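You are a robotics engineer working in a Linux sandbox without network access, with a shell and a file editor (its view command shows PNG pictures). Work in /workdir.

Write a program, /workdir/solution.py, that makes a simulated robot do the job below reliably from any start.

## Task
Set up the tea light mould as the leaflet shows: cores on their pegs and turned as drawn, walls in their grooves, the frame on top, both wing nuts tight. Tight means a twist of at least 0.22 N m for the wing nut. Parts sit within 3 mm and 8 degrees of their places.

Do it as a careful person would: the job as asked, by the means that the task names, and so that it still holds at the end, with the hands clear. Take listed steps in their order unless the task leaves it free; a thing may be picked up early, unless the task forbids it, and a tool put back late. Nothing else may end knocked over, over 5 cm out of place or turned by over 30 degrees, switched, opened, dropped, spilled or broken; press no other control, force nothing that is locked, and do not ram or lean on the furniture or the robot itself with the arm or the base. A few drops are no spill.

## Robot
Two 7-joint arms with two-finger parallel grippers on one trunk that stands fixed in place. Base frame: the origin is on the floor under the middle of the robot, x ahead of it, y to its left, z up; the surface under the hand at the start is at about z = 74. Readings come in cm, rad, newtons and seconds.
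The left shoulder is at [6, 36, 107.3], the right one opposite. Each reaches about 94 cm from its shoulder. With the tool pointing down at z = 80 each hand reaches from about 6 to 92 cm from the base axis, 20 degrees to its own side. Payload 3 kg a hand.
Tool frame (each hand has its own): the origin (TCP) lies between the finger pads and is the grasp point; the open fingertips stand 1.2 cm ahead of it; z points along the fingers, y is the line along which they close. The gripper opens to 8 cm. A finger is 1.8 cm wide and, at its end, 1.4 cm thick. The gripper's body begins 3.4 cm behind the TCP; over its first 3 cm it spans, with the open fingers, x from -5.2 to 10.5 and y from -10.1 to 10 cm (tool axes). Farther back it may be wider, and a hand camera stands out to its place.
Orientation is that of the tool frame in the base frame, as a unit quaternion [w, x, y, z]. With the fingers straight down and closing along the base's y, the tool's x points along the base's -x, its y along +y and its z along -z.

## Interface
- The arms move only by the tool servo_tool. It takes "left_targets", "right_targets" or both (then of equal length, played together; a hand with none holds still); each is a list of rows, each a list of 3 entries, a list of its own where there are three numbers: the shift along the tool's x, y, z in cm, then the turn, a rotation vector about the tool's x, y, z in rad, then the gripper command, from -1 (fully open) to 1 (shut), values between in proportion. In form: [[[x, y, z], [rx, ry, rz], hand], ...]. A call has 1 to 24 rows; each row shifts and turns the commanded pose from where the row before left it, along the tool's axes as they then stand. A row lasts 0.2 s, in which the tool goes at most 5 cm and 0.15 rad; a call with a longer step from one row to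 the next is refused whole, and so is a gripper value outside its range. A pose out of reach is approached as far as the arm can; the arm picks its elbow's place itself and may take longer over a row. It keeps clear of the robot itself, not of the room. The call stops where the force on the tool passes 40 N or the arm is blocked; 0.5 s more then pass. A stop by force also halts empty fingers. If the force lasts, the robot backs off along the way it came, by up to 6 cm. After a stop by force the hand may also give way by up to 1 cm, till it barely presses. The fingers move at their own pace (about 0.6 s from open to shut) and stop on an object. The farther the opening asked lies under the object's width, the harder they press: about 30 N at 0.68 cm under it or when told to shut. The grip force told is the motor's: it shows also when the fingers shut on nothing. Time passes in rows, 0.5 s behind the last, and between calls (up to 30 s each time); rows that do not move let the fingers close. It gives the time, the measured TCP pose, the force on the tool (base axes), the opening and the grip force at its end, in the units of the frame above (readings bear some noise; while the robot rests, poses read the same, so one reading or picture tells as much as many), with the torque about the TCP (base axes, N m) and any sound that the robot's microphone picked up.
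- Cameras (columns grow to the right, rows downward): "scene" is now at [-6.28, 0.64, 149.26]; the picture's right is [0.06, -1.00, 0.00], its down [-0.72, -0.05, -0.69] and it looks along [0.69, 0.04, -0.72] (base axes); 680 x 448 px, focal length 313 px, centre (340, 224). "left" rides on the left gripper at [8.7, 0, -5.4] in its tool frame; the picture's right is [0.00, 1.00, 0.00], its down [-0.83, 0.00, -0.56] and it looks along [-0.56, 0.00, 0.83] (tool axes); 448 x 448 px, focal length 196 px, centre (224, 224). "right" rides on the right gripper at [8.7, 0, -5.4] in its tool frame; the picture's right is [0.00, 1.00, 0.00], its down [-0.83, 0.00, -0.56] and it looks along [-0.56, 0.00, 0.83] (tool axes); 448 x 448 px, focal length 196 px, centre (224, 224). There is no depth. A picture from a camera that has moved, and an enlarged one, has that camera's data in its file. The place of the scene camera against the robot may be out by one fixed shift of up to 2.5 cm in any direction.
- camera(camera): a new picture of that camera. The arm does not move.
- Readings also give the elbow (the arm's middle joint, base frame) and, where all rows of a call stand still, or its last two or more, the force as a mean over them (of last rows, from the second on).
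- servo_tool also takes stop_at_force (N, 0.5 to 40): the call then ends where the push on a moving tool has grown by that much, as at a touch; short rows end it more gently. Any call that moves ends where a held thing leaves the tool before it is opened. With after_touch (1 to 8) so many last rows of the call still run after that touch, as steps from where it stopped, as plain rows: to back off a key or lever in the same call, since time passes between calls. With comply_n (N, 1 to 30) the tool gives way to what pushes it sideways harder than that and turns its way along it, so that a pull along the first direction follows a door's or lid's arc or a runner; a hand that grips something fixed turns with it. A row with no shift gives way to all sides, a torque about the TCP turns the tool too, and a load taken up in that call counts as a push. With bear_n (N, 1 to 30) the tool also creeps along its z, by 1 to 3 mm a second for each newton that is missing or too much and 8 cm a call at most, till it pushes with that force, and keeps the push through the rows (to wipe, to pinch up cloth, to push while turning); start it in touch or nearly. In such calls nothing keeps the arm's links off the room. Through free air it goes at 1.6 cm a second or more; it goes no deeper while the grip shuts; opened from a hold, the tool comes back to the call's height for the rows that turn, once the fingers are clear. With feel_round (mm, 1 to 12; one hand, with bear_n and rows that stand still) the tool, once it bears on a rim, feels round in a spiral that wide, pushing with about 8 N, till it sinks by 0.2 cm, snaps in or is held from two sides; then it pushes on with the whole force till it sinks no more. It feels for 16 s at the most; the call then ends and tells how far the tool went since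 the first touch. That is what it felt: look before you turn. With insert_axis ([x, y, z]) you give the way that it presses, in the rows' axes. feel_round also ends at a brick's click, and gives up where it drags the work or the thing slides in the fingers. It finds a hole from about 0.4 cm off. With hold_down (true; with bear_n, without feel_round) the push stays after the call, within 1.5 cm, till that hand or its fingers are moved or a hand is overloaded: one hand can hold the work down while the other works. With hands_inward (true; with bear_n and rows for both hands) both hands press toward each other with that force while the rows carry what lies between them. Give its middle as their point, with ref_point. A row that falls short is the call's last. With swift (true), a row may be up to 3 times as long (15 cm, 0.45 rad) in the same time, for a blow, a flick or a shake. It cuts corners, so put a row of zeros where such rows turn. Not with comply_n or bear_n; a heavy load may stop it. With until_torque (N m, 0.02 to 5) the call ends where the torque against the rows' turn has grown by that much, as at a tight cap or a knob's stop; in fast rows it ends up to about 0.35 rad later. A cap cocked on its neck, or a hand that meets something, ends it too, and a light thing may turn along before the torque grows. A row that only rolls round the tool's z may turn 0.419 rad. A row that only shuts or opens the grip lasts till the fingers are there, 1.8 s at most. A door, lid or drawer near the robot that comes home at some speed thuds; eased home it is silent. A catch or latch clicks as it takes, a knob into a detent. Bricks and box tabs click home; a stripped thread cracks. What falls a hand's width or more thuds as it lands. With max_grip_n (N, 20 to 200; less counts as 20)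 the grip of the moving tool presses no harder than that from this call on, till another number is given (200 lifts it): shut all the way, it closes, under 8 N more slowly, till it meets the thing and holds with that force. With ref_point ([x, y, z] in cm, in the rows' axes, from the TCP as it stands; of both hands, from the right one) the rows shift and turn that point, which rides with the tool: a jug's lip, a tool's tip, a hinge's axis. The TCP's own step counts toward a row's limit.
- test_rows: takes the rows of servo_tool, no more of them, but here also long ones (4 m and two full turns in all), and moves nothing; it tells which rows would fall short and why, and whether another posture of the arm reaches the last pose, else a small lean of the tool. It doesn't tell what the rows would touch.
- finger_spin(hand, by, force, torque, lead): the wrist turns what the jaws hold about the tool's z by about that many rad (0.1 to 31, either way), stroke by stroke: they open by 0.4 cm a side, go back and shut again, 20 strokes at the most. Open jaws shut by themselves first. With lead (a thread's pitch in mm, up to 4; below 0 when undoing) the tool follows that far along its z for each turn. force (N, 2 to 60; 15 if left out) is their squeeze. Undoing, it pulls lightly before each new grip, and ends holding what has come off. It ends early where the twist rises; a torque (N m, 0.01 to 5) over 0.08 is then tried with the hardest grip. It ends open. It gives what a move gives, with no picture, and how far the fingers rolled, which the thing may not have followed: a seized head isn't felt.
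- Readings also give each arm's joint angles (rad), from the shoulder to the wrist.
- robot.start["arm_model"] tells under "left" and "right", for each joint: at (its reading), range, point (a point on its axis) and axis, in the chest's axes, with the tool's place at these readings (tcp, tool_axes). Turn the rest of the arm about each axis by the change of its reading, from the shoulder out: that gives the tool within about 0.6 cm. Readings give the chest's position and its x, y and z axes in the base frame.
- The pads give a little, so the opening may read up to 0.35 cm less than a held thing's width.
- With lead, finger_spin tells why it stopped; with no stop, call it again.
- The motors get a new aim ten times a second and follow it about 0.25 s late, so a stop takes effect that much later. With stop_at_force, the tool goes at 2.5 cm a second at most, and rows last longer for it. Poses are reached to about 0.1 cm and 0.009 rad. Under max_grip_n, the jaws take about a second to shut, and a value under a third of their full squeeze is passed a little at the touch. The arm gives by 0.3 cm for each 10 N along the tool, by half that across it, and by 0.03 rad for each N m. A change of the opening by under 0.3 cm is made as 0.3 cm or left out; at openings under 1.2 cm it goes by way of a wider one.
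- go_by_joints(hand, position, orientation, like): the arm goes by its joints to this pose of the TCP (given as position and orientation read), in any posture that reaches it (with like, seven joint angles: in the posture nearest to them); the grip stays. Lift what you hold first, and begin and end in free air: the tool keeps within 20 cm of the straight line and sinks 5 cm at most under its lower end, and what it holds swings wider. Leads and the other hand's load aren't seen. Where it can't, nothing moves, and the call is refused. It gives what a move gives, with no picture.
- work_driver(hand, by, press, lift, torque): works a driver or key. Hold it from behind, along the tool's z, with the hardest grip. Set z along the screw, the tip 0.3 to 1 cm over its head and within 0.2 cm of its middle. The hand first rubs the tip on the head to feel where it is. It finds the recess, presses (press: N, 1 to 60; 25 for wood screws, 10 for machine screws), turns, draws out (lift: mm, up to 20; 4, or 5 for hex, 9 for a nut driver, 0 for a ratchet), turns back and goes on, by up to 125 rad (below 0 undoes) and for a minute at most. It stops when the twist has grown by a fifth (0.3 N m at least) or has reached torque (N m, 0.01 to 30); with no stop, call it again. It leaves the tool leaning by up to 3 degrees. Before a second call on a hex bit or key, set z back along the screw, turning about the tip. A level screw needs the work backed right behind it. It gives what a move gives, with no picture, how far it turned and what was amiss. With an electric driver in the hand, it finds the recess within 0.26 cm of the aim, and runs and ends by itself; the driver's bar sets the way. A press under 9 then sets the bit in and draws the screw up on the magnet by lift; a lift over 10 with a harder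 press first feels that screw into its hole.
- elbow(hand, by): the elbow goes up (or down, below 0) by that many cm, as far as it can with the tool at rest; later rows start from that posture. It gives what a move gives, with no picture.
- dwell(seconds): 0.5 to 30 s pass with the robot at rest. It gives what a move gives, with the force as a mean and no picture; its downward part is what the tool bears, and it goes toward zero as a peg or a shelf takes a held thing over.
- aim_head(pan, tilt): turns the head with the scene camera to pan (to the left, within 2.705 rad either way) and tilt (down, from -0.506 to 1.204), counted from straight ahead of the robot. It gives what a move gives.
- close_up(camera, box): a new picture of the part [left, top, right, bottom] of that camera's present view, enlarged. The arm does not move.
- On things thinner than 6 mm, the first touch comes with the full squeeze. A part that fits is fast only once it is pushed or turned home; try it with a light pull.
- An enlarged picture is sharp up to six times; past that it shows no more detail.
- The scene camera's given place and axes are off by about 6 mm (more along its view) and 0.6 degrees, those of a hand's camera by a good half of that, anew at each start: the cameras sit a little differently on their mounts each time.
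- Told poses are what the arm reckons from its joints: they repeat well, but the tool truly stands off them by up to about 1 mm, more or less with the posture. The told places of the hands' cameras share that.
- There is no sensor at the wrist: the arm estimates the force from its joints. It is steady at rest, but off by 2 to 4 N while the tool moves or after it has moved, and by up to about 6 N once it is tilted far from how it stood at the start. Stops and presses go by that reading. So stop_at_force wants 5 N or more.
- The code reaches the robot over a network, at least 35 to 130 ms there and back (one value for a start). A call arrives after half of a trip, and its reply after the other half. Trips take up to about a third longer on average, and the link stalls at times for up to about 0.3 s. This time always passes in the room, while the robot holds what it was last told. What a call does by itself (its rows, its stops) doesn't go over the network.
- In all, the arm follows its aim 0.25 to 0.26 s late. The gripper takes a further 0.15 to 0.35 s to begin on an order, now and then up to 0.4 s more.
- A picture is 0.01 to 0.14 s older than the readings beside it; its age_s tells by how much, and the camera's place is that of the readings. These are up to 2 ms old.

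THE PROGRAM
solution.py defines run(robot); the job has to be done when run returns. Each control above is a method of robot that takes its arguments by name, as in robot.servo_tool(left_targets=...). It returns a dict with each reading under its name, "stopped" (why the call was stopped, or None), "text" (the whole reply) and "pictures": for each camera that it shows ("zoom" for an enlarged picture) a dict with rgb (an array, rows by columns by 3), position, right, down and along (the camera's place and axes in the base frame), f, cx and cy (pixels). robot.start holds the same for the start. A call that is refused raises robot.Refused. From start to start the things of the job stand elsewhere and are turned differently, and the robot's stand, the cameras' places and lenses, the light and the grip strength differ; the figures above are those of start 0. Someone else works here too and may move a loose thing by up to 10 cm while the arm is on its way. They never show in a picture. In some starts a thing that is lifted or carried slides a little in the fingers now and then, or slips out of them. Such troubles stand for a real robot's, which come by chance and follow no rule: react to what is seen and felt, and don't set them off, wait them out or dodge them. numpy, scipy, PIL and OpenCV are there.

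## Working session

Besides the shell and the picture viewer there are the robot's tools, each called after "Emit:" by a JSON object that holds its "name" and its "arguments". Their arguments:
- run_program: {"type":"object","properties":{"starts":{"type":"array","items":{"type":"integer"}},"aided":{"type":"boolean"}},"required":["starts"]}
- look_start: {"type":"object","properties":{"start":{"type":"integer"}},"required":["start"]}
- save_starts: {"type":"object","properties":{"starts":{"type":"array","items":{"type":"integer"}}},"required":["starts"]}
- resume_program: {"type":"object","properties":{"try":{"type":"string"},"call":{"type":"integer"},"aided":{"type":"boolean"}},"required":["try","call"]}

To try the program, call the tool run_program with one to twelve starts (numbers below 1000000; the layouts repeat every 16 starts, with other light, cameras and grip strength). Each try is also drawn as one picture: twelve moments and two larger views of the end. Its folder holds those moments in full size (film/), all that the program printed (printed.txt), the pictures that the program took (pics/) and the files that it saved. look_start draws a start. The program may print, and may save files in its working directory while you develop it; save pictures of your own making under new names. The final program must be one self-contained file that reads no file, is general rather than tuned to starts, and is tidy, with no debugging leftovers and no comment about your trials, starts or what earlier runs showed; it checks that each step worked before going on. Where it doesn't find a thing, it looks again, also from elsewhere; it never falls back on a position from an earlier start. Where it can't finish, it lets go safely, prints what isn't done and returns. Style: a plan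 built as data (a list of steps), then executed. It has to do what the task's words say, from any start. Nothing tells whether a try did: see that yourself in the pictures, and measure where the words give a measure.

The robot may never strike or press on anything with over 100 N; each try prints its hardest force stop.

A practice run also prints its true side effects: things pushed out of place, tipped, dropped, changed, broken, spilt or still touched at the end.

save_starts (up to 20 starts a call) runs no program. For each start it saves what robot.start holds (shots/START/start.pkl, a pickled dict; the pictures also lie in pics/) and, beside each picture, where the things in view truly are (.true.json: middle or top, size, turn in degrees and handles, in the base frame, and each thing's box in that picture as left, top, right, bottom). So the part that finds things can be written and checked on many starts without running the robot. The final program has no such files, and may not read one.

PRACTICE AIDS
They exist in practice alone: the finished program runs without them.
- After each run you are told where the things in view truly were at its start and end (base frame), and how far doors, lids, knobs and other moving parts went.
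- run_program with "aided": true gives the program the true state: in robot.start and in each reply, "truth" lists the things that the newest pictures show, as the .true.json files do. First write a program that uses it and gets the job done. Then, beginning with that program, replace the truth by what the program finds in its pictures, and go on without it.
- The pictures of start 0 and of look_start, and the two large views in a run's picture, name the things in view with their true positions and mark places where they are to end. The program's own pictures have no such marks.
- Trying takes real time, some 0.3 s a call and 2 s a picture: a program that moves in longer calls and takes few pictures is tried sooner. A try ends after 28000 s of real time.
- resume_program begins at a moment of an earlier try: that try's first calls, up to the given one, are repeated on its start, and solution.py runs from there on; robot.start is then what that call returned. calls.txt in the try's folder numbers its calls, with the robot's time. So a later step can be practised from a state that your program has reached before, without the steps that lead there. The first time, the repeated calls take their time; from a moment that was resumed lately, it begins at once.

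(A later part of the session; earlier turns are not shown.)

```bash
cd /workdir; cat src/g_job.py
```

```text
# ---------------------------------------------------------------- the work

STOCK = [(STAR, 1), (HEART, 1), (HEXAGON, 1), (CROSS, 4), (FRAME, 1), (WALL, 2), (NUT, 2)]
SEEN = 0.45
WING_GAP = 5.2


class Job:
    """The robot's skills for this job, and what it knows of the room."""

    def __init__(self, robot):
        readings = dict(robot.start)
        self.robot, self.world = robot, World()
        self.arms = [Arm(robot, side, readings) for side in ("left", "right")]
        self.planner = Planner(self.world, self.arms)
        self.fitted, self.scene, self.surveys, self.doubt = {}, None, 0, 0.0
        self.stock_taken = self.tight = self.base_lost = self.stale = self.unchecked = False

    # ------------------------------------------------------------ going about

    def park(self, arm):
        rest = self.planner.parking(arm)
        if apart(arm.aim, rest)[0] > 2:
            self.cross(arm, rest)

    def cross(self, arm, goal):
        """Goes to the goal, or above it; where no way leads straight there, by way of easier poses."""
        planner = self.planner
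        self.lift(arm)
        for attempt in range(5):
            arm.straighten()
            way = planner.route(arm, goal)
            if way is not None and arm.arrives(way):
                return arm.straighten()
            arm.arrives(planner.detour(arm, attempt))
        raise Trouble(f"no clear way for the {arm.side} arm")

    def lift(self, arm):
        above = self.planner.raised(arm, arm.aim)
        if apart(above, arm.aim)[0] > 0.1:
            arm.go(above, step=2.0 if arm.load else 4.5)

    def travel(self, arm, goal):
        self.park(self.planner.other(arm))
        self.cross(arm, goal)

    def let_go(self, arm):
        """Opens the fingers a little and draws them up and away."""
        width, arm.load = max(arm.gap, arm.load.width if arm.load else 0), None
        arm.set_gap(width + RELEASE_SLACK)
        arm.go(shifted(arm.aim, 2.5 * way_out(arm.aim)), step=1.0)
        self.lift(arm)

    # ------------------------------------------------------------ finding things

    def find_board(self):
        for arm in self.arms:
            arm.go(pose((44, 36 * arm.sign, 110), DOWN))
        pan, down = self.robot.start["head pan, tilt"]
        for more_pan, more_down in ((0, 0), (0.4, 0), (-0.4, 0), (0, 0.3), (0, -0.3)):
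            if more_pan or more_down:
                self.robot.aim_head(pan=pan + more_pan, tilt=down + more_down)
            picture = self.robot.camera(camera="scene")["pictures"]["scene"]
            scene = View(picture, colour_cast(picture))
            if self.world.find_board([scene]):
                return scene
        raise Trouble("the work board is not in sight")

    def overview(self):
        """Wide views of the whole board by each arm, from other places each time."""
        ahead, aside, heading = [(-2, 0, 0), (5, 5, 0.5), (-9, -5, -0.5)][self.surveys % 3]
        self.surveys += 1
        views = {}
        for arm in self.arms:
            R, views[arm] = headed(heading * arm.sign, 0.35), []
            arm.opening = FULL_GAP
            for y in (10 + aside, 32 + aside):
                eye = self.world.board.middle * (1, 1, 0) + (ahead, arm.sign * y, 112)
                eye[1] = max(eye[1], self.world.wall_y + 22)
                tools = pose(eye - R @ CAMERA[:3, 3] - np.outer(np.arange(0, 21, 2), X), R)
                q, reached = arm.solve(tools)
                self.travel(arm, tools[np.argmax(reached & (q[:, 3] > 1.1))])
                views[arm].append(arm.view())
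        return views

    def find_base(self, views):
        world = self.world
        known = world.base, world.placed, world.loose
        world.base, world.placed, world.loose = None, [], []
        found = world.scan(BASE, 1, views, margin=0)
        world.base, world.placed, world.loose = known
        if not found:
            raise Trouble("the mould's base is not in sight")
        world.base = world.base or found[0]
        world.move_base(min(found[0].pose @ BASE.alike, key=lambda at: apart(at, world.base.pose)[1]))
        self.base_lost = False

    def find_parts(self, views):
        """Lists the loose parts anew; one that is missing or on the mould stays till a closer look."""
        world = self.world
        before, world.loose = world.loose, [t for t in world.loose if world.on_mould(t) < 0]
        for kind, count in STOCK:
            count -= sum(t.kind is kind for t in world.things())
            old = [t for t in before if t.kind is kind and t not in world.loose]
            found = world.scan(kind, count, views, 12 if self.surveys < 4 else 25, old) if count else []
            world.loose += (found + [t for t in old if t not in found and world.vacant(kind, t.pose, found)])[:count]

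    def calibrate(self, arm, wide):
        """Finds how the hand's camera sits on its mount, from the base seen from afar and from all sides."""
        base, views = self.world.base, []
        for tool in self.planner.viewpoints(arm, base, 5)[1]:
            self.travel(arm, tool)
            views += [arm.view(apply(base.pose, x * X), 10) for x in (-6.5, 6.5)]
        _calviews(arm, views)
        others = self.world.bodies([base])
        at = fit(BASE.plain, base.pose, views, ON_BOARD, (1.2, 0.8, 0.5), others)
        at = max(at @ BASE.alike, key=lambda way_round: stripe_shown(way_round, views))
        prior, mount = self.world.laid(BASE, at), arm.mount
        at, mount = fit(BASE.plain, at, views + wide, ON_BOARD, (1.2, 0.9, 0.7, 0.5, 0.35), others, prior, mount)
        for _ in range(3):
            at, mount = fit(BASE.solid, at, views + wide, ON_BOARD, REACHES[1:], others, prior, mount)
        if Match(BASE, at, views, others).edges < 0.65 or stripe_shown(at, views) < 0.05:
            raise Lost(base)
        base.pose, arm.mount = at, mount

    def take_stock(self):
        """Finds the room's things, and again once the cameras are known better."""
        world = self.world
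        self.scene = self.scene or self.find_board()
        views = self.overview()
        wide = sum(views.values(), [])
        world.find_board(wide)
        world.find_side_wall(views[self.arms[1]])
        self.find_base(wide)
        world.find_leaflet(wide + [self.scene])
        self.find_parts(wide)
        for arm in sorted(self.arms, key=lambda a: -self.planner.viewpoints(a, world.base, 5)[0]):
            self.calibrate(arm, views[arm])
        world.find_board(wide)
        world.find_leaflet(wide + [self.scene])
        world.loose = []
        self.find_parts(wide)
        self.stock_taken, self.stale = True, False

    def survey(self):
        views = sum(self.overview().values(), [])
        if self.base_lost:
            self.find_base(views)
            self.unchecked = True
        self.find_parts(views)
        self.stale = False

    def views_of(self, thing, count, radius, arms=None):
        choices = [(arm, *self.planner.viewpoints(arm, thing, count)) for arm in arms or self.arms]
        arm, _, tools = min(choices, key=lambda c: c[1] + 1.5 * (c[0].aim[2, 3] > 105))
        if not tools:
            raise Trouble(f"no camera gets near the {thing.kind.name}")
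        arm.opening, views = FULL_GAP, []
        for tool in tools:
            self.travel(arm, tool)
            views.append(arm.view(thing.middle, radius))
        return views

    def close_views(self, thing):
        return self.views_of(thing, 2, thing.kind.solid.radius + 2.5)

    def proves(self, match, share):
        """Whether the views bear out this share of a thing's edges; after troubles less will do."""
        return match.edges > max(SEEN, share - 0.015 * self.doubt)

    def examine(self, thing):
        """Finds a loose thing's exact pose from two sides."""
        world, kind = self.world, thing.kind
        proof = Stand.proof if kind is WALL else SEEN
        for hint, share in ((0.7 * SEEN, proof), (SEEN, proof), (SEEN, SEEN)):
            match = world.locate(thing, self.close_views(thing))
            if match.score < hint:
                break
            moved = np.linalg.norm(apply(match.pose, kind.pivot) - thing.middle)
            if mismatch(kind, match.pose, thing.pose, kind.fits) > 0.8:
                thing.forget_socket()
            thing.pose = match.pose
            if match.score > SEEN and self.proves(match, share) and moved < 2:
                thing.examined = True
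                return
        world.loose.remove(thing)
        world.not_found.append(thing)
        raise Lost(thing)

    def track_base(self, views):
        """Finds the mould roughly by all that is on it, then finely by the base's own edges."""
        world, base = self.world, self.world.base
        whole = [base] + world.placed
        steps = [x * np.eye(6)[0] for x in (0.35, -0.35, 0.7, -0.7, 1.05, -1.05, 1.4, -1.4)]
        steps += itertools.product((0, 0.6, -0.6), (0.7, -0.7), [0], [0], [0], [0])
        match = tracked(Assembly(whole), base.pose, views, world.bodies(whole), ON_BOARD,
                        strays(base.pose, steps), enough=0.78 if world.placed else 0.84)
        if match.edges < SEEN:
            raise Lost(base)
        world.move_base(match.pose)
        world.move_base(refined(BASE, base.pose, views, world.bodies([base]), spread(0.1, 0.01, 0.002, 0.01), 0.17).pose)

    def inspect(self):
        """Looks over the parts that were fitted last; one that is out of place counts as loose again.

        A loose part that lies on the mould hides what is under it, so the look waits till it is gone.
        """
        world = self.world
        for thing in [t for t in world.loose if world.on_mould(t) < 0]:
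            self.examine(thing)
        views = self.views_of(world.base, 2, 15)
        self.track_base(views)
        if any(world.on_mould(t) < 0 for t in world.loose):
            return
        kinds = max(self.fitted, key=PLAN.index).touches if self.fitted else ()
        for step, thing in list(self.fitted.items()):
            if step.kind in kinds and not (self.confirm(step, views) or self.confirm(step, self.close_views(thing))):
                self.unfit(step)
                raise Lost(thing, "is not in its place")
        self.unchecked = False
        if self.tight and not all(self.down(step) or self.down(step, again=True) for step in NUTS):
            self.tight = False
            raise Trouble("a wing nut is not down on the frame")

    def down(self, step, again=False):
        """Whether a nut lies on the frame, as last seen or at a closer look."""
        nut = self.fitted[step]
        if again:
            self.confirm(step, self.close_views(nut))
        return nut.pose[2, 3] < BOARD_TOP + FRAME_TOP + 0.25

    def confirm(self, step, views):
        """Whether the views show a fitted part in its place."""
        thing = self.fitted[step]
        match = self.world.locate_fitted(step, thing, views)
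        if not self.proves(match, step.proof):
            return False
        thing.pose = match.pose
        return step.accepts(self.world, match.pose)

    def fit(self, step, thing):
        self.world.loose.remove(thing)
        self.world.placed.append(thing)
        self.fitted[step], self.unchecked = thing, True

    def unfit(self, step):
        thing = self.fitted.pop(step)
        self.world.placed.remove(thing)
        self.world.loose.append(thing)
        self.tight = False
        return thing

    # ------------------------------------------------------------ handling

    def pick(self, thing, move):
        arm, kind = move.arm, thing.kind
        arm.opening = min(move.width + PICK_SLACK, FULL_GAP)
        tool = thing.pose @ move.grasp
        self.travel(arm, shifted(tool, 4 * way_out(tool)))
        views, others = [arm.view(thing.middle, kind.solid.radius + 1.5)], self.world.bodies([thing])
        match = tracked(kind, thing.pose, views, others, spread(0.1, 0.01, 0.003, 0.03))
        if match.score > 0.7 * SEEN and mismatch(kind, match.pose, thing.pose) < 0.5:
            thing.pose = match.pose
        elif self.doubt < 4:
            raise Lost(thing)
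        tool = thing.pose @ move.grasp
        low = min(self.world.headroom(apply(T, FINGER.corners)).min() for T in finger_poses(tool, arm.opening))
        tool = shifted(tool, -low * Z * (low < 0.15))
        arm.go(shifted(tool, 3.5 * way_out(tool)), stop_at_force=12)
        if arm.follow([tool], step=0.5, stop_at_force=7) and apart(arm.tool, tool)[0] > 0.3:
            raise Trouble(f"the fingers met something above the {kind.name}")
        arm.shut()
        if not -0.45 < arm.gap - move.width < 0.3:
            self.let_go(arm)
            raise Lost(thing, "was not between the fingers as meant")
        arm.load = Load(thing, move.grasp, arm.gap)
        arm.go(shifted(arm.aim, 1.5 * way_out(arm.aim)), step=0.75)
        self.lift(arm)

    def gauge(self, arm, views):
        """Measures how the held thing sits in the fingers, between which it may slide and swing."""
        thing, R = arm.load.thing, np.kron(np.eye(2), arm.tool[:3, :3])
        weights = R @ np.diag(1 / np.array([0.2, 0.04, 0.2, 0.01, 0.08, 0.015]) ** 2) @ R.T
        tip = 0.6 / thing.kind.solid.radius
        steps = itertools.product((0, 0.35, -0.35), [0], (0, 0.35, 0.7), [0], (0, tip, -tip), [0])
        match = tracked(thing.kind, thing.pose, views, (), weights, strays(arm.tool, steps))
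        if match.edges < SEEN:
            raise Trouble(f"the {thing.kind.name} sits askew in the fingers")
        thing.pose, arm.load.grasp = match.pose, inverse(match.pose) @ arm.tool

    def load_view(self, arm):
        thing = arm.load.thing
        return arm.view(thing.middle, min(thing.kind.solid.radius + 1, 11))

    def read_socket(self, arm):
        """Shows a core's underside to the other hand's camera, to see how its square socket is turned."""
        planner, viewer, load = self.planner, self.planner.other(arm), arm.load
        for show, look in planner.showings(arm):
            self.travel(arm, show)
            viewer.opening = FULL_GAP
            self.cross(viewer, look)
            views, core = [viewer.view(load.thing.middle, 3.2)], load.thing
            moves = pose(CHANCE.normal(size=(12, 3)) * 0.3)
            at = tracked(core.kind, core.pose, views, arm.bodies, spread(0.3, 0.3, 0.05, 0.05), moves).pose
            match = best_variant(core.kind, at, views, arm.bodies, at)
            self.park(viewer)
            if match.marks > 0.5:
                load.grasp, core.socket_seen = inverse(match.pose) @ at @ load.grasp, True
                core.pose = arm.tool @ inverse(load.grasp)
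                return
        raise Trouble(f"the socket of the {load.thing.kind.name} cannot be made out")

    def hand_over(self, arm):
        """Passes a wall that was lying flat to the other hand, which takes it by its faces."""
        thing = arm.load.thing
        move = self.planner.takeover(arm, thing, arm.load.grasp, arm.load.width)
        if not move:
            raise Trouble("the hands find no place to meet")
        self.travel(arm, move.to @ arm.load.grasp)
        self.gauge(arm, [self.load_view(arm)])
        taker, gap = move.arm, move.width + 2 * PICK_SLACK
        taker.opening = gap
        self.cross(taker, backed(thing.pose @ move.grasp, 5))
        views = [taker.view(thing.middle, 11)]
        match = tracked(thing.kind, thing.pose, views, arm.bodies, spread(0.2, 0.2, 0.02, 0.02))
        if match.edges < SEEN:
            raise Lost(thing)
        tool = match.pose @ move.grasp
        if not taker.follow([backed(tool, 4), tool], step=0.5, stop_at_force=8):
            taker.shut()
        if abs(taker.gap - move.width) > 0.45:
            taker.set_gap(gap)
            taker.go(backed(tool, 5))
            raise Trouble(f"the {taker.side} hand did not get hold of the {thing.kind.name}")
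        arm.load, taker.load = None, Load(thing, move.grasp, taker.gap)
        arm.set_gap(arm.gap + 2 * PICK_SLACK)
        arm.go(backed(arm.aim, 5), step=1.0)
        self.gauge(taker, [self.load_view(taker)])
        return taker

    def set_down(self, arm, move):
        """Lowers the held thing till it stands as the move wants, or touches before."""
        thing = arm.load.thing
        self.doubt += not move
        move = move or self.planner.put_away(thing, arm.holding())
        if not move:
            raise Trouble(f"there is no place for the {thing.kind.name}")
        self.travel(arm, shifted(move.to @ arm.load.grasp, 1.5 * Z))
        with contextlib.suppress(Trouble):
            self.gauge(arm, [self.load_view(arm)])
        tool = move.to @ arm.load.grasp
        if not arm.follow([shifted(tool, 1.2 * Z)], step=1.5, stop_at_force=10):
            arm.follow([shifted(tool, -0.2 * Z)], step=0.15, stop_at_force=5)
        self.let_go(arm)
        thing.pose = self.world.laid(thing.kind, move.to)

    def nudge(self, thing):
        """Pushes a thing that cannot be taken as it lies a little way, with shut fingers."""
        move = self.planner.push(thing, self.doubt)
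        if not move:
            raise Trouble(f"the {thing.kind.name} cannot be taken as it lies")
        arm, way = move.arm, unit((move.to - thing.pose)[:3, 3])
        start = shifted(thing.pose @ move.grasp, -PUSH_LEAD * way)
        arm.opening = 0.0
        self.travel(arm, shifted(start, 3 * Z))
        if not arm.follow([shifted(start, 3 * Z), start], step=0.4, stop_at_force=7):
            arm.follow([shifted(start, (PUSH_LEAD + PUSH) * way)], step=0.5, stop_at_force=10)
        elif apart(arm.tool, start)[0] < 1.2:
            arm.press(7, rub=[PUSH * way / 18] * 18)
        else:
            raise Trouble(f"the fingers met something above the {thing.kind.name}")
        arm.go(shifted(arm.aim, 2 * Z - 0.5 * way), step=1.0)
        thing.pose, self.doubt = move.to, self.doubt + 1

    def sight(self, arm, step):
        """Measures the held part and its seat in the same pictures."""
        world, base, thing = self.world, self.world.base, arm.load.thing
        views = [self.load_view(arm), arm.view(world.seat(step)[:3, 3], 13)]
        self.gauge(arm, views[:1])
        self.track_base(views)
        for wall in [t for t in world.placed if t.kind is WALL and thing.kind is CROSS]:
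            wall.pose = refined(WALL, wall.pose, views, world.bodies([wall]), spread(0.05, 0.01, 0.01, 0.005), 0.17).pose

    def insert(self, arm, step, at):
        """Lowers the held part into its seat; where it catches, it feels or tries for the way in."""
        world, kind, mouth = self.world, step.kind, step.entry
        short = (at - world.seat(step))[2] @ np.r_[kind.pivot, 1]
        turned = inverse(world.seat(step)) @ shifted(at, -short * Z)
        bottom = short if short > 0.1 else -0.3

        def tool(x, y, height, lean=0.0, pitch=0.0):
            return world.seat(step) @ pose((x, y, height), turn((lean, pitch, 0))) @ turned @ arm.load.grasp

        def left():
            return (arm.tool - tool(0, 0, 0))[2, 3]

        self.travel(arm, tool(0, 0, mouth + 1.6))
        self.sight(arm, step)
        arm.go(tool(0, 0, mouth + 1.6), step=1.5, stop_at_force=12)
        for count, (x, y) in enumerate(step.trials):
            arm.go(tool(0, 0, mouth + 0.8), step=0.5, stop_at_force=8)
            self.sight(arm, step)
            way, enough = [tool(*row) for row in np.add(step.way_in, (x, y, mouth, 0, 0))], step.slides + 0.02 * count
            arm.go(way[0], step=0.5)
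            if not arm.follow(way[1:], step=0.1, stop_at_force=step.touch):
                arm.follow([tool(x, y, bottom)], step=0.25, stop_at_force=8)
            note("insert", x, y, "left %.2f" % left(), arm.readings[arm.side + "_force"])
            for rub, options in step.presses:
                if left() > enough:
                    arm.press(10, np.outer(rub, world.seat(step)[:3, 0]), **options)
                    note("feel", options, (inverse(world.seat(step)) @ arm.tool - inverse(world.seat(step)) @ tool(0, 0, 0))[:3, 3], arm.readings[arm.side + "_force"], arm.readings["time"])
            if -0.5 < left() < enough:
                return
            arm.go(shifted(arm.aim, max(0.2, mouth + 0.8 - left()) * Z), step=0.5)
        raise Trouble(f"the {kind.name} does not go into its place")

    def shift(self, thing, step, aside=False):
        """Takes a loose part and puts it into its seat or, failing that, down at a better place."""
        planner = self.planner
        offers = planner.offers(thing, self.doubt)
        move = (planner.next_move(thing, step, offers, aside) or planner.for_takeover(thing, offers)
                or planner.put_away(thing, offers))
        if not move:
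            return self.nudge(thing)
        arm = move.arm
        self.pick(thing, move)
        self.gauge(arm, [self.load_view(arm)])
        move = planner.next_move(thing, step, arm.holding(), aside)
        if move.home and not thing.socket_seen:
            self.read_socket(arm)
            move = planner.next_move(thing, step, arm.holding())
        if not move and planner.for_takeover(thing, arm.holding()):
            arm = self.hand_over(arm)
            move = planner.next_move(thing, step, arm.holding(), aside)
        if move.home:
            self.insert(arm, step, move.to)
            self.fit(step, thing)
            self.let_go(arm)
            thing.pose = shifted(move.to, (self.world.seat(step) - move.to)[:3] @ np.r_[thing.kind.pivot, 1])
        else:
            self.set_down(arm, move)

    # ------------------------------------------------------------ the nuts

    def straddle(self, arm, step):
        """Lowers open jaws round a nut on its stud, so that its wings point out between them."""
        world, nut = self.world, self.fitted[step]

        def tools(headings):
            return pose(apply(world.base.pose, np.r_[step.place[:2, 3], FRAME_TOP + 1.5]), headed(headings))

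        headings = np.arange(24) * np.pi / 12
        q, reached = arm.solve(tools(headings))
        heading = headings[np.argmax(arm.slack(q)[:, 6] * reached)]
        arm.opening = WING_GAP
        self.cross(arm, shifted(tools(heading), 3.5 * Z))
        views = [arm.view(nut.middle, radius) for radius in (4, 13)]
        self.track_base(views)
        match = world.locate_fitted(step, nut, views[:1])
        if not self.proves(match, 0.55):
            raise Lost(nut)
        nut.pose = match.pose
        arm.go(shifted(tools(heading), 3 * Z), tools(heading), step=0.5, stop_at_force=8)
        wings = (inverse(arm.aim) @ nut.pose)[:3, 0]
        arm.roll((np.arctan2(wings[1], wings[0]) + np.pi / 2) % np.pi - np.pi / 2)

    def regrip(self, arm, nut):
        """Takes a nut by its hub, half a turn farther back if the wrist allows."""
        if arm.opening < WING_GAP:
            arm.set_gap(WING_GAP)
        if arm.roll_room()[0] > np.pi and arm.roll(-np.pi)[0] > 0.3 - np.pi:
            raise Trouble(f"the {arm.side} hand cannot turn back")
        arm.shut()
        if not 1.15 < arm.gap < 1.75:
            raise Lost(nut, "is not between the fingers by its hub")

    def tighten(self, step):
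        """With a hand on each nut, one turns while the other keeps the mould from turning along.

        The higher nut is turned first, so that the frame comes down level.
        """
        seats = sorted(step.seats, key=lambda s: -self.world.seat(s)[1, 3])
        nuts = {arm: self.fitted[seat] for arm, seat in zip(self.arms, seats)}
        self.park(self.arms[1])
        for arm, seat in zip(self.arms, seats):
            self.straddle(arm, seat)
            self.regrip(arm, nuts[arm])
        heights = np.array([nut.pose[2, 3] - BOARD_TOP - FRAME_TOP for nut in nuts.values()])
        heights = dict(zip(nuts, heights if np.ptp(heights) > 0.2 else [heights.mean()] * 2))
        firm = set()
        for _ in range(80):
            arm = max((a for a in self.arms if a not in firm), key=heights.get)
            came, stopped = arm.roll(min(np.pi, arm.roll_room()[1]), 0.4 if heights[arm] > 0.2 else 0.14,
                                     until_torque=step.torque)
            note("stroke", arm.side, "h%.2f came %.2f" % (heights[arm], came), stopped, arm.readings[arm.side + "_ft_torque"], [a.readings[a.side + "_force"] for a in self.arms])
            heights[arm] -= PITCH * came / (2 * np.pi)
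            nuts[arm].pose = pose(nuts[arm].pose[:3, 3], arm.tool[:3, :3] @ DOWN)
            if came > 0.9:
                firm.clear()
            if stopped and "torque" not in stopped:
                raise Trouble(f"the {arm.side} hand was stopped at its nut: {stopped}")
            if stopped:
                firm.add(arm)
                heights[arm] = -1.0
            if len(firm) == 2:
                self.tight = self.unchecked = True
                return
            self.regrip(arm, nuts[arm])
        raise Trouble("the wing nuts do not get tight")

    # ------------------------------------------------------------ keeping order

    def step_for(self, thing):
        return next(s for s in PLAN if s.kind is thing.kind and s not in self.fitted)

    def hemmed_in(self, thing):
        """Whether the parts that go in before it would leave the hand no room at a loose part."""
        world, planner = self.world, self.planner
        earlier = PLAN[:PLAN.index(self.step_for(thing))]
        come = [Thing(s.kind, world.seat(s)) for s in earlier if s not in self.fitted]
        if not come or world.on_mould(thing) > 9:
            return False
        later = least_cost(planner.offers(thing, gone=world.loose, come=come))
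        return world.on_mould(thing) < 0.2 or later > np.clip(least_cost(planner.offers(thing)) + 5, 10, 40)

    def in_the_way(self, thing):
        """The loose neighbour that keeps the hand from a part, if there is one."""
        planner = self.planner
        near = sorted(self.world.loose, key=lambda t: np.linalg.norm(t.skin - thing.middle, axis=1).min())
        near = [t for t in near if t is not thing]
        if least_cost(planner.offers(thing)) == np.inf:
            for count in range(1, min(4, len(near) + 1)):
                if least_cost(planner.offers(thing, gone=near[:count])) < np.inf:
                    return near[count - 1]
        return None

    def effort(self, thing):
        """A cost for choosing this one among like parts; one that lies on the mould comes first."""
        cost = min(least_cost(self.planner.offers(thing)), 30) + 8 * thing.kind.upset(thing.pose[:3, :3])
        off = self.world.on_mould(thing)
        return cost + 0.05 * off - 50 * (off < 0.2) + self.doubt * CHANCE.random()

    def clear_away(self, thing):
        self.examine(thing)
        thing = self.in_the_way(thing) or thing
        self.shift(thing, self.step_for(thing), aside=True)

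    def bring(self, step):
        """Makes the next move towards having a step's part in its place."""
        world = self.world
        things = [t for t in world.loose if t.kind is step.kind]
        wanted = sum(s.kind is step.kind and s not in self.fitted for s in PLAN)
        if len(things) < (wanted if self.doubt < 8 else 1):
            raise Trouble(f"a {step.kind.name} is not in sight")
        for thing in things:
            if len(things) > 1 and not thing.examined:
                self.examine(thing)
        thing = min(things, key=self.effort)
        if world.on_mould(thing) < 0:
            self.examine(thing)
            if step.accepts(world, thing.pose):
                return self.fit(step, thing)
        later = [s for s in PLAN[PLAN.index(step):] if s in self.fitted and s.kind is not step.kind]
        if later:
            return self.clear_away(self.unfit(later[-1]))
        blocker = next((t for t in world.loose if t is not thing and self.hemmed_in(t)), None)
        if blocker is None:
            self.examine(thing)
            blocker = self.in_the_way(thing)
        return self.shift(thing, step, aside=self.unchecked) if blocker is None else self.clear_away(blocker)

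    def free_hands(self):
        """Puts down what a hand holds, and lifts both hands clear."""
        for arm in self.arms:
            if arm.load:
                thing = arm.load.thing
                self.set_down(arm, self.planner.next_move(thing, self.step_for(thing), arm.holding(), aside=True))
            elif arm.opening < arm.gap - 0.3:
                self.let_go(arm)
            elif self.scene:
                self.lift(arm)

    def catch_up(self):
        """Brings the hands and the knowledge of the room into order before the next move."""
        self.free_hands()
        if not self.stock_taken:
            self.take_stock()
        if self.stale:
            self.survey()
        if self.unchecked:
            self.inspect()

    def suspect(self, trouble):
        """After a trouble everything is looked at anew, and later choices vary more."""
        self.doubt += 2
        self.stale, self.unchecked = True, bool(self.fitted)
        thing = getattr(trouble, "thing", None)
        if thing in self.world.loose:
            thing.forget_socket()
            if thing.middle[2] > BOARD_TOP + 3 and self.world.on_mould(thing) > 0:
                thing.pose = self.world.laid(thing.kind, thing.pose)
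        self.base_lost |= thing is not None and thing is self.world.base

    def withdraw(self):
        """Ends with empty hands clear of the work; what has no place is lowered where it is."""
        for arm in self.arms:
            with contextlib.suppress(Trouble, self.robot.Refused):
                self.free_hands()
            with contextlib.suppress(Trouble, self.robot.Refused):
                if arm.load:
                    arm.follow([shifted(arm.aim, -40 * Z)], step=1.0, stop_at_force=6)
                    self.let_go(arm)
                if self.scene:
                    self.park(arm)
```

```bash
cd /workdir; cat src/b_parts.py src/y_plan.py; tail -60 runs/043_start315/log.txt | cut -c1-220
```

```text
# ---------------------------------------------------------------- the hand (tool axes)

FINGER = Solid([
    box(-0.9, 0.9, 0, 1.42, -0.7, 1.2),
    np.vstack([box(-0.9, 0.9, 0, 1.42, -0.8, -0.7), box(-1.05, 1.05, 1.0, 2.5, -2.6, -2.5)]),
    box(-1.05, 1.05, 1.0, 2.5, -3.6, -2.5),
], step=0.3)
PALM = Solid([
    box(-2, 2, -10.1, 10.1, -10.7, -3.45),
    box(-5.25, -2, -1.3, 1.3, -8.3, -4.55),
    np.array([(x, y, z) for x, z in ((10.7, -7), (9.2, -5.05), (7, -6.55), (8.95, -8.35))
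              for y in (-1.3, 1.3)]),
    box(2, 9, -0.8, 0.8, -10, -7.3),
    prism(circle(4.6, 8), -16, -10),
    prism(circle(3, 8, 4.3, 4.3), -14.6, -10.5),
], step=0.8)
PAD_SIDE, PAD_BACK, PAD_TIP = 0.9, -0.7, 1.05
FULL_GAP = 8.0
DOWN = turn(np.pi * Y)
CAMERA = pose((8.7, 0, -5.4), turn(-0.594 * Y) @ np.c_[Y, -X, Z])
CAMERA_FOCUS, CAMERA_SIZE = 196.0, 448


def finger_poses(tool, gap):
    half = np.multiply.outer(np.asarray(gap) / 2, Y)
    return [tool @ pose(half), tool @ pose(-half, turn(np.pi * Z))]


# ---------------------------------------------------------------- the parts

TABLE_TOP, BOARD_TOP = 74.0, 74.8
BASE_TOP, FRAME_TOP, STUD_TOP, STUD_X = 1.6, 6.6, 8.0, 11.95
STRIPE = prism([(-4.5, -4.3), (4.5, -4.3), (4.5, -5.1), (-4.5, -5.1)], BASE_TOP)
PITCH = 0.1


def grasps(axis, centre, width, patch, depths, slides=(0,), cost=0.0):
    """(tool pose, width, cost) for each way to close along the axis on two opposite patches.

    patch holds their half sizes, along the part's z and across it.
    """
    axis, centre = np.asarray(axis, float), np.asarray(centre, float)
    up = Z if abs(axis[2]) < 0.5 else Y
    across = np.cross(axis, up)
    spots = np.array([centre + a * patch[0] * up + b * patch[1] * across
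                      for a in np.linspace(-1, 1, 21) for b in np.linspace(-1, 1, 21)])
    found = []
    for angle in np.radians(np.arange(0, 360, 15)):
        back = np.cos(angle) * up + np.sin(angle) * across
        rim = min(patch[0] / (abs(np.cos(angle)) + 1e-6), patch[1] / (abs(np.sin(angle)) + 1e-6))
        R = np.c_[np.cross(back, axis), axis, -back]
        for depth, slide in itertools.product(depths, sorted({*slides, *np.negative(slides)})):
            tool = pose(centre + (rim - depth) * back + slide * R[:, 0], R)
            x, _, z = apply(inverse(tool), spots).T
            hold = np.minimum(PAD_SIDE - np.abs(x), np.minimum(PAD_TIP - z, z - PAD_BACK)).max()
            if hold > 0.3:
                price = cost + 3 * (0.9 - hold) + 0.4 * (max(depths) - depth) + 0.3 * abs(slide)
                found += [(tool, width, price), (tool @ pose(R=turn(np.pi * Z)), width, price)]
    return found


class Kind:
    """A sort of thing: its shape and colour, how it may lie and how it may be held.

    alike are the turns about its pivot that leave its outline as it is, and fits those of them
    that also leave it fit for its place. plain is its shape without what is sunk or slender.
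    """

    def __init__(self, name, colour, solid, holds=(), alike=(), fits=(), pivot=None, plain=None,
                 movable=True, shiny=False):
        self.name, self.colour, self.solid, self.shiny = name, colour, solid, shiny
        self.plain = solid if plain is None else Solid([plain])
        self.pivot = solid.middle if pivot is None else np.asarray(pivot, float)
        self.alike, self.fits = self.group(alike), self.group(fits)
        self.variants = self.alike[distinct(self.alike[:, :3, :3], self.fits[:, :3, :3], 0.1)]
        self.rests = self.stable_rests() if movable else [np.eye(3)]
        if holds:
            tools, widths, costs = (np.array(v) for v in zip(*holds))
            outlook = solid.distance(apply(tools, CAMERA[:3, 3]))
            costs = costs + 2 * np.maximum(0, 4 - outlook)
            free = (PALM.room(tools, solid.skin, 0.5) > 0.3) & (outlook > 2)
            for T in finger_poses(tools, widths + 0.5):
                free &= FINGER.room(T, solid.skin, 0.5) > 0
            self.grasps, self.widths, self.costs = tools[free], widths[free], costs[free]
            turns = np.vstack([R @ self.alike[:, :3, :3] for R in self.rests])
            turns = turns[np.unique(turns[:, 2].round(2), axis=0, return_index=True)[1]]
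            self.set_downs = sorted(turns, key=self.upset)

    def upset(self, R):
        """The angle by which a turn leaves it off upright."""
        return np.arccos(np.clip((R @ self.fits[:, :3, :3])[:, 2, 2].max(), -1, 1))

    def group(self, generators):
        members = np.eye(3)[None]
        for vector in generators:
            count = round(2 * np.pi / np.linalg.norm(vector))
            members = np.concatenate([turn(k * vector) @ members for k in range(count)])
        return pose(self.pivot, members) @ pose(-self.pivot)

    def stable_rests(self):
        """The turns with which it stays lying on a level top, upright first."""
        solid = self.solid
        inner = np.random.default_rng(0).uniform(solid.low, solid.high, (20000, 3))
        weight = inner[solid.distance(inner) < 0].mean(0)
        faces = np.unique(ConvexHull(solid.corners).equations.round(4), axis=0)
        depth = -(faces[:, :3] @ weight + faces[:, 3])
        ups = []
        for i in np.argsort(faces[:, 2]):
            leans = unit(faces[i, :3] + 0.08 * np.pad(circle(1, 8), ((0, 0), (0, 1)))
                         @ swing(Z, faces[i, :3]).T)
            under = np.argmax(leans @ faces[:, :3].T / depth, axis=1)
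            new = all((self.alike[:, :3, :3] @ up @ -faces[i, :3]).max() < 0.99 for up in ups)
            if new and np.all(faces[under, :3] @ faces[i, :3] > 0.999):
                ups.append(-unit(faces[i, :3]))
        return [swing(up, Z) for up in ups]

    def lying(self, rotations, x, y, floor):
        """Poses with these turns, the pivot over x, y and the lowest point on the floor."""
        poses = pose(R=rotations) @ pose(-self.pivot)
        lift = floor - apply(poses, self.solid.corners)[..., 2].min(-1)
        return shifted(poses, np.stack(np.broadcast_arrays(x, y, lift), -1))


def base_kind():
    plate = rounded(-13.5, 13.5, -5.38, 5.38, 0.55)
    end = np.vstack([plate[plate[:, 0] > 0], [(10.58, 5.38), (10.58, -5.38)]])
    stud = np.vstack([prism(circle(0.3, 16, STUD_X), 1.4, STUD_TOP - 0.18),
                      prism(circle(0.21, 16, STUD_X), STUD_TOP)])
    peg = np.vstack([box(-0.4, 0.4, -0.4, 0.4, 1.4, 2.4), box(-0.35, 0.35, -0.35, 0.35, 1.5, 2.6)])
    pieces = [prism(plate, 0, 1.1), box(-12.5, 12.5, -2.44, 2.44, 0.9, BASE_TOP)]
    pieces += mirrored([box(-12.5, 12.5, 3.765, 5.38, 0.1, BASE_TOP)], Y)
    pieces += mirrored([prism(end, 0.1, BASE_TOP), stud], X) + [peg + x * X for x in (-6, 0, 6)]
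    solid = Solid(pieces, [(STRIPE, Z)], bevel=0.05)
    return Kind("mould base", "grey", solid, alike=[np.pi * Z], plain=prism(plate, 0, BASE_TOP),
                movable=False)


def core_kind(name, colour, pieces, bites, alike, fits):
    """bites are (direction in degrees, cost) of the lines along which the jaws may close."""
    socket = prism([(-0.44, -0.44), (0.44, -0.44), (0.44, 0.44), (-0.44, 0.44)], 0)
    solid = Solid([prism(p, 0, 2.7) for p in pieces], [(socket, -Z)], bevel=0.03, step=0.15)
    holds = []
    for degrees, cost in bites:
        R = turn(np.radians(degrees) * Z)
        along, across, _ = (solid.corners @ R).T
        ends = [across[along > along.max() - 0.03], across[along < along.min() + 0.03]]
        middle = (max(e.min() for e in ends) + min(e.max() for e in ends)) / 2
        centre = R @ [(along.max() + along.min()) / 2, middle, 1.35]
        patch = (1.35, max(0.05, min(np.ptp(e) for e in ends) / 2))
        holds += grasps(R[:, 0], centre, np.ptp(along), patch, (-0.45, 0, 0.6, 1.1), (0, 0.4), cost)
    return Kind(name, colour, solid, holds, alike + [np.pi * Y], fits, pivot=(0, 0, 1.35))


def star_kind():
    ray = np.array([(0.07, 1.726), (0.595, 0.82), (0.3, -0.3)])
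    ray = np.vstack(mirrored([ray], X[:2]))
    pieces = [ray @ turn(0.4 * np.pi * k * Z)[:2, :2] for k in range(5)]
    bites = [(90 + 72 * k, 0) for k in range(5)] + [(72 * k, 2.5) for k in range(5)]
    return core_kind("star core", "yellow", pieces, bites, [0.4 * np.pi * Z], [])


def heart_kind():
    lobe = np.array([(0.03, -1.58), (0.69, -1.08), (1.18, -0.56), (1.5, -0.06), (1.62, 0.29),
                     (1.66, 0.5), (1.62, 0.96), (1.56, 1.11), (1.3, 1.43), (0.93, 1.58),
                     (0.71, 1.58), (0.52, 1.52), (0.19, 1.3), (-0.01, 1.06), (-0.03, -1.58)])
    bites = [(0, 0), (90, 0.5), (45, 2.5), (135, 2.5)]
    return core_kind("heart core", "pink", mirrored([lobe], X[:2]), bites, [], [])


def hexagon_kind():
    bites = [(30 + 60 * k, 0) for k in range(3)] + [(60 * k, 2.5) for k in range(3)]
    return core_kind("hexagon core", "green", [circle(1.69, 6)], bites, [np.pi / 3 * Z], [np.pi * Z])


def wall_kind():
    cuts = [-10.5] + [x + side for x in (-9, -3, 3, 9) for side in (-0.55, 0.55)] + [10.5]
    pieces = [box(-10.5, 10.5, -0.6, 0.2, 0, 4.5)]
    pieces += [box(a, b, -0.6, 0.6, 0, 4.5) for a, b in zip(cuts[::2], cuts[1::2])]
    holds = grasps(Y, (0, 0, 2.25), 1.2, (2.25, 2), (-0.3, 0.05, 0.8), (0, 1.2))
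    holds += grasps(Z, (0, 0, 2.25), 4.5, (0.6, 2), (-0.2, 0.3), cost=1)
    for x in (-6, 6):
        holds += grasps(Y, (x, 0, 2.25), 1.2, (2.25, 2), (-0.3, 0.05, 0.8), cost=3)
        holds += grasps(Z, (x, 0, 2.25), 4.5, (0.6, 2), (-0.2, 0.3), (0, 1.2), cost=3)
    return Kind("grooved wall", "grey", Solid(pieces, bevel=0.05), holds, [np.pi * Z, np.pi * Y],
                [np.pi * Y], plain=np.vstack(pieces))


def cross_kind():
    solid = Solid([box(-0.5, 0.5, -2.85, 2.85, 0, 4)], bevel=0.06, step=0.15)
    holds = grasps(X, (0, 0, 2), 1.0, (2, 2.85), (-0.45, -0.15, 0.6), (0, 0.8, 1.4))
    for z in (0.7, 2, 3.3):
        holds += grasps(Y, (0, 0, z), 5.7, (0.7, 0.5), (-0.6, -0.3, 0.1, 0.6), (0, 0.5), cost=1.5)
    for y in (-2, 0, 2):
        holds += grasps(Z, (0, y, 2), 4.0, (0.8, 0.5), (-0.6, -0.3, 0.1), (0, 0.5), cost=2)
    flips = [np.pi * Z, np.pi * X]
    return Kind("cross wall", "blue", solid, holds, flips, flips)


def frame_kind():
    end = rounded(0, 10.5, -3.68, 3.68, 0.3)
    end = np.vstack([end[end[:, 0] > 1], [(8.52, 3.68), (8.52, -3.68)]])
    pieces = mirrored([box(-10, 10, 2.51, 3.68, 0, 1)], Y)
    pieces += mirrored([prism(end, 0, 1), prism(rounded(8.7, 13.2, -1.65, 1.65, 0.3), 0, 1)], X)
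    holes = [(prism(circle(0.43, 12, x), z), n) for x in (-STUD_X, STUD_X) for z, n in ((0, -Z), (1, Z))]
    holds = []
    for x, side in itertools.product((0, -3, 3, -6, 6), (0, -1, 1)):
        width, cost = (1.2, 1.0) if side else (7.4, 0.0)
        holds += grasps(Y, (x, 3.1 * side, 0.5), width, (0.5, 1), (-0.3,), cost=cost + 0.4 * abs(x))
    flips = [np.pi * Z, np.pi * X]
    return Kind("clamp frame", "grey", Solid(pieces, holes, bevel=0.05), holds, flips, flips)


def nut_kind():
    wing = [(0.7, 0.22), (1.2, 0.4), (1.89, 1.29), (1.83, 1.88), (1.4, 2.05), (0.92, 1.78), (0.58, 1)]
    wing = np.array([(x, y, z) for x, z in wing for y in (-0.18, 0.18)])
    hub = prism(circle(0.755, 24), 0, 1) @ turn(np.pi / 24 * Z)
    bore = [(prism(circle(0.34, 16), z), n) for z, n in ((0, -Z), (1, Z))]
    solid = Solid([hub] + mirrored([wing], X), bore, bevel=0.04, step=0.1)
    holds = grasps(X, (0, 0, 1.55), 3.72, (0.25, 0.18), (-0.45, -0.2, 0.1), (0, 0.4))
    holds += grasps(Z, (0, 0, 0.88), 1.76, (0.45, 0.3), (-0.3, -0.1, 0.1), cost=6)
    for x in (-1.5, 1.5):
        holds += grasps(Y, (x, 0, 1.5), 0.36, (0.4, 0.3), (-0.5, -0.2), (0, 0.4), cost=7)
    kind = Kind("wing nut", "grey", solid, holds, [np.pi * Z], [np.pi * Z], shiny=True)
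    kind.set_downs = kind.set_downs[:1]
    return kind


def tip_pinches(at):
    """Grasps on the wing tips of a lying nut, with the fingers just off its floor.

    The first finger to touch may roll the nut, so the pads also cover a tip that has sunk.
    """
    tips = apply(at, np.array([(-1.89, 0, 1.33), (1.89, 0, 1.33)]))
    floor, axis = apply(at, NUT.solid.corners)[:, 2].min(), unit(at[:3, 0] * (1, 1, 0))
    tips = np.vstack([tips, np.minimum(tips, (np.inf, np.inf, floor + 0.4))])
    found = []
    for side, pitch in itertools.product((axis, -axis), np.arange(-0.8, 0.85, 0.1)):
        R = turn(pitch * side) @ np.c_[np.cross(Z, side), side, -Z]
        height = floor + 0.1 - (FINGER.pieces[0] @ R[2]).min()
        spots = np.r_[tips.mean(0)[:2], height] + np.outer(np.linspace(-1, 1, 41), np.cross(Z, side))
        x, _, z = np.moveaxis((tips - spots[:, None]) @ R, -1, 0)
        aside = PAD_SIDE - np.abs(x).max(-1)
        hold = np.minimum(aside - 0.1, FINGER.high[2] - z.max(-1)) + 0.1 * aside
        if hold.max() > 0.05 and abs(at[2, 0]) < 0.35:
            found.append((inverse(at) @ pose(spots[hold.argmax()], R), 3.68, 5 * (0.45 - hold.max())))
    return found


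BASE, WALL, CROSS, FRAME, NUT = base_kind(), wall_kind(), cross_kind(), frame_kind(), nut_kind()
STAR, HEART, HEXAGON = star_kind(), heart_kind(), hexagon_kind()
BOARD = Kind("work board", "purple", Solid([box(-41, 41, -17, 17, 0, 0.8)], step=1.0),
             alike=[np.pi * Z], fits=[np.pi * Z], movable=False)
LEAFLET = Kind("leaflet", "grey", Solid([np.vstack([box(-21, 21, -9.65, 9.65, 0, 0.01),
                                                    box(-21, 21, -0.1, 0.1, 26.4, 26.5)])], step=0.6),
               alike=[np.pi * Z], fits=[np.pi * Z], movable=False)
# ---------------------------------------------------------------- the plan


class Fit:
    """A part goes down into its place on the base; entry is how deep it is guided on that way.

    way_in holds (x, y, height over the entry, turn about x, turn about y), and trials the offsets at
    which that way is tried; touch is the force that ends it. If the part catches, the presses follow,
    each with the shifts by which it rubs along x and its way of feeling. From the height slides the
    part finds home alone; shortfalls are the heights to let it go at. proof is the share of its edges
    that a look must find in place.
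    """

    most_tilt, most_offset, best_width = 0.85, np.inf, FULL_GAP
    way_in = [(0, 0, 0.4, 0, 0), (0, 0, -0.4, 0, 0)]
    trials = [(0, 0), *circle(0.15, 5)]
    touch, presses = 6, [((), {}), ((), {"feel_round": 3})]
    slides, shortfalls, proof = 0.5, (0, 0.15, 0.3), 0.5

    def __init__(self, words, kind, place, entry, heading=0.0):
        self.words, self.kind, self.entry = words, kind, entry
        self.place = pose(place, turn(heading * Z))
        self.turns, self.touches = kind.fits, [kind]

    def accepts(self, world, at):
        """Whether a part at the pose sits in this place, turned as drawn."""
        turns = self.kind.fits if len(self.kind.variants) <= 2 else self.kind.alike
        return mismatch(self.kind, at, world.base.pose @ self.place, turns) < 0.35

    def done(self, job):
        return self in job.fitted

    def advance(self, job):
        job.bring(self)


class Stand(Fit):
    """A long wall dips one end into its groove, draws it to the groove's end and lowers the other."""

    way_in = [(0.45, 0, 0.9, 0, -0.06), (0.45, 0, 0.2, 0, -0.06), (-0.15, 0, 0.2, 0, -0.06), (-0.15, 0, -0.3, 0, 0)]
    trials = [(0, 0), (0, 0.1), (0, -0.1), (-0.2, 0), (0, 0.2), (0, -0.2)]
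    touch, presses = 10, [([0.05] * 10 + [-0.05] * 3 + [0] * 3, {})]
    slides, shortfalls, proof = 0.05, (0,), 0.76

    def __init__(self, words, y):
        super().__init__(words, WALL, (0, y, 1.1), entry=0.5, heading=np.pi * (y > 0))


class Slide(Fit):
    """A cross wall enters its grooves one corner after the other, since the long walls tip easily."""

    best_width = 2.0
    way_in = [(0, 0.16, 0.8, 0.13, 0), (0, 0.16, 0, 0.13, 0), (0, -0.16, 0, 0.13, 0), (0, -0.16, -0.45, 0, 0),
              (0, 0, -0.5, 0, 0)]
    trials = [(0, 0), (0.1, 0), (-0.1, 0), (0.2, 0), (-0.2, 0), (0, 0.1), (0, -0.1)]
    presses = []
    slides, shortfalls, proof = 2.6, (1.2, 1.6, 2.0), 0.58

    def __init__(self, words, x):
        super().__init__(words, CROSS, (x, 0, BASE_TOP), entry=4.0)
        self.touches = [CROSS, WALL]


class Cover(Fit):
    """The frame goes over both studs."""

    presses = [((), {"feel_round": 4})]
    slides, shortfalls, proof = 1.3, (0, 0.5, 1.0), 0.7

    def __init__(self, words):
        super().__init__(words, FRAME, (0, 0, 5.6), entry=2.4)


class Screw(Fit):
    """A nut goes onto its stud, held on its axis at any heading."""

    most_tilt, most_offset = 0.12, 0.25
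    presses = [((), {"feel_round": 3})]
    slides, shortfalls, proof = 0.22, (0,), 0.62

    def __init__(self, words, x):
        super().__init__(words, NUT, (x, 0, 7.3), entry=0.7)
        self.turns = pose(R=turn(np.outer(np.arange(12) * np.pi / 6, Z)))

    def accepts(self, world, at):
        off = at[:3, 3] - world.seat(self)[:3, 3]
        return np.linalg.norm(off[:2]) < 0.25 and off[2] < 0.35 and at[2, 2] > 0.98


class Tighten:
    """The nuts of the given steps are screwed down; the torque leaves a margin for its rough reading."""

    kind = None

    def __init__(self, words, seats, torque):
        self.words, self.seats, self.torque = words, seats, torque

    def done(self, job):
        return job.tight

    def advance(self, job):
        job.tighten(self)


NUTS = [Screw("first wing nut on its stud", -STUD_X), Screw("second wing nut on its stud", STUD_X)]
PLAN = [
    Fit("star core on its peg", STAR, (-6, 0, BASE_TOP), entry=1.0),
    Fit("heart core on its peg", HEART, (0, 0, BASE_TOP), entry=1.0),
    Fit("hexagon core on its peg", HEXAGON, (6, 0, BASE_TOP), entry=1.0),
    Stand("back wall in its groove", 3.1),
    Stand("front wall in its groove", -3.1),
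    Slide("second cross wall in its grooves", -3),
    Slide("third cross wall in its grooves", 3),
    Slide("first cross wall in its grooves", -9),
    Slide("fourth cross wall in its grooves", 9),
    Cover("frame on top"),
    *NUTS,
    Tighten("both wing nuts tight", NUTS, torque=0.7),
]
MOST_MOVES, MOST_DOUBT = 110, 24


def run(robot):
    job, most_fitted = Job(robot), 0
    for _ in range(MOST_MOVES):
        try:
            job.catch_up()
            step = next((s for s in PLAN if not s.done(job)), None)
            if step is None:
                break
            if len(job.fitted) > most_fitted:
                most_fitted, job.doubt = len(job.fitted), 0.0
            step.advance(job)
        except (Trouble, robot.Refused, ValueError, IndexError) as trouble:
            print(f"Trouble: {trouble}.")
            job.suspect(trouble)
        if job.doubt > MOST_DOUBT:
            break
    job.withdraw()
    undone = [step.words for step in PLAN if not step.done(job)]
    print("Not done: " + "; ".join(undone) + "." if undone else "The mould is set up.")
1403     o137_tr_mould e0.86 c0.59 [-0.04 -0.    0.  ] [-0. -0.  0.]
1404   check first wing nut e0.83 [ 0.01 -0.01 -0.11] 1.04  
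1404 STEP second wing nut on its stud cp 722
1414     o138_loc_wing e0.78 c0.74 [47.83 21.25 74.63] moved [-0.05  0.02 -0.01] up [-0.    0.88 -0.48] off level 0.02
1414 TROUBLE the wing nut cannot be taken as it lies @ bring shift nudge call 731
1433 parts wing(47.8,21.2)
1442     o140_tr_mould e0.82 c0.65 [ 0.02 -0.01  0.01] [-0.  0.  0.]
1443   check first wing nut e0.81 [ 0.   -0.   -0.14] 1.04  
1443 STEP second wing nut on its stud cp 752
1454     o141_loc_wing e0.80 c0.74 [47.84 21.24 74.64] moved [ 0.01 -0.01  0.01] up [-0.    0.88 -0.48] off level 0.01
1455 TROUBLE the wing nut cannot be taken as it lies @ bring shift nudge call 762
1476 parts wing(47.8,21.2)
1489     o143_tr_mould e0.70 c0.64 [-0.01  0.04 -0.01] [0.  0.1 0.1]
1490   check first wing nut e0.73 [-0.01 -0.01 -0.16] 0.82  
1490 STEP second wing nut on its stud cp 783
1501     o144_loc_wing e0.81 c0.74 [47.83 21.27 74.63] moved [-0.    0.03 -0.01] up [-0.    0.88 -0.48] off level 0.02
1501 TROUBLE the wing nut cannot be taken as it lies @ bring shift nudge call 792
1520 parts wing(47.8,21.3)
1530     o146_tr_mould e0.82 c0.64 [0.01 0.   0.  ] [-0.  -0.1 -0.1]
1530   check first wing nut e0.80 [ 0.03 -0.02 -0.09] 1.01  
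1530 STEP second wing nut on its stud cp 815
1539     o147_loc_wing e0.86 c0.56 [47.8  21.24 74.65] moved [-0.04 -0.03  0.02] up [ 0.    0.88 -0.48] off level 0.00
1540 TROUBLE the wing nut cannot be taken as it lies @ bring shift nudge call 824
1562 parts wing(47.8,21.2)
1571     o149_tr_mould e0.84 c0.64 [-0.01 -0.05  0.  ] [ 0.1 -0.   0.1]
1571   check first wing nut e0.83 [ 0.02 -0.03 -0.12] 1.06  
1571 STEP second wing nut on its stud cp 845
1581     o150_loc_wing e0.81 c0.72 [47.83 21.26 74.65] moved [ 0.03  0.02 -0.  ] up [-0.    0.88 -0.48] off level 0.00
1582 TROUBLE the wing nut cannot be taken as it lies @ bring shift nudge call 855
1599 parts wing(47.8,21.3)
1608     o152_tr_mould e0.86 c0.61 [0.03 0.01 0.  ] [ 0.1 -0.1 -0.1]
1609   check first wing nut e0.83 [ 0.01 -0.01 -0.11] 1.03  
1609 STEP second wing nut on its stud cp 876
1617     o153_loc_wing e0.80 c0.75 [47.84 21.23 74.64] moved [ 0.01 -0.03 -0.01] up [ 0.    0.88 -0.48] off level 0.01
1617 TROUBLE the wing nut cannot be taken as it lies @ bring shift nudge call 885
1634 parts wing(47.8,21.2)
1643     o155_tr_mould e0.85 c0.62 [-0.04 -0.03 -0.01] [ 0.  -0.   0.1]
1643   check first wing nut e0.81 [ 0.   -0.01 -0.12] 1.02  
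1643 STEP second wing nut on its stud cp 907
1651     o156_loc_wing e0.83 c0.56 [47.81 21.24 74.66] moved [-0.03  0.01  0.02] up [ 0.    0.88 -0.48] off level 0.01
1652 TROUBLE the wing nut cannot be taken as it lies @ bring shift nudge call 915
1669 parts wing(47.8,21.2)
1678     o158_tr_mould e0.84 c0.69 [-0.03  0.02  0.01] [-0.1  0.   0. ]
1678   check first wing nut e0.81 [ 0.   -0.   -0.07] 1.02  
1678 STEP second wing nut on its stud cp 936
1687     o159_loc_wing e0.79 c0.55 [47.79 21.25 74.65] moved [-0.02  0.01 -0.  ] up [-0.    0.88 -0.48] off level 0.01
1687 TROUBLE the wing nut cannot be taken as it lies @ bring shift nudge call 945
1704 parts wing(47.8,21.3)
1713     o161_tr_mould e0.84 c0.69 [ 0.02 -0.03  0.01] [-0.  0.  0.]
1714   check first wing nut e0.77 [-0.02 -0.   -0.08] 1.04  
1714 STEP second wing nut on its stud cp 966
1724     o162_loc_wing e0.77 c0.56 [47.82 21.26 74.65] moved [ 0.02  0.01 -0.01] up [-0.    0.88 -0.48] off level 0.00
1724 TROUBLE the wing nut cannot be taken as it lies @ bring shift nudge call 976
1739 parts wing(47.8,21.3)
1749     o164_tr_mould e0.86 c0.60 [-0.05  0.01 -0.  ] [0.1 0.  0.1]
1749   check first wing nut e0.80 [ 0.03 -0.01 -0.11] 1.06  
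1749 STEP second wing nut on its stud cp 997
1758     o165_loc_wing e0.77 c0.78 [47.8  21.19 74.65] moved [-0.01 -0.07 -0.  ] up [ 0.    0.88 -0.48] off level 0.00
1758 TROUBLE the wing nut cannot be taken as it lies @ bring shift nudge call 1007
1762 END 11 False calls 1010 sim 1529.7
```

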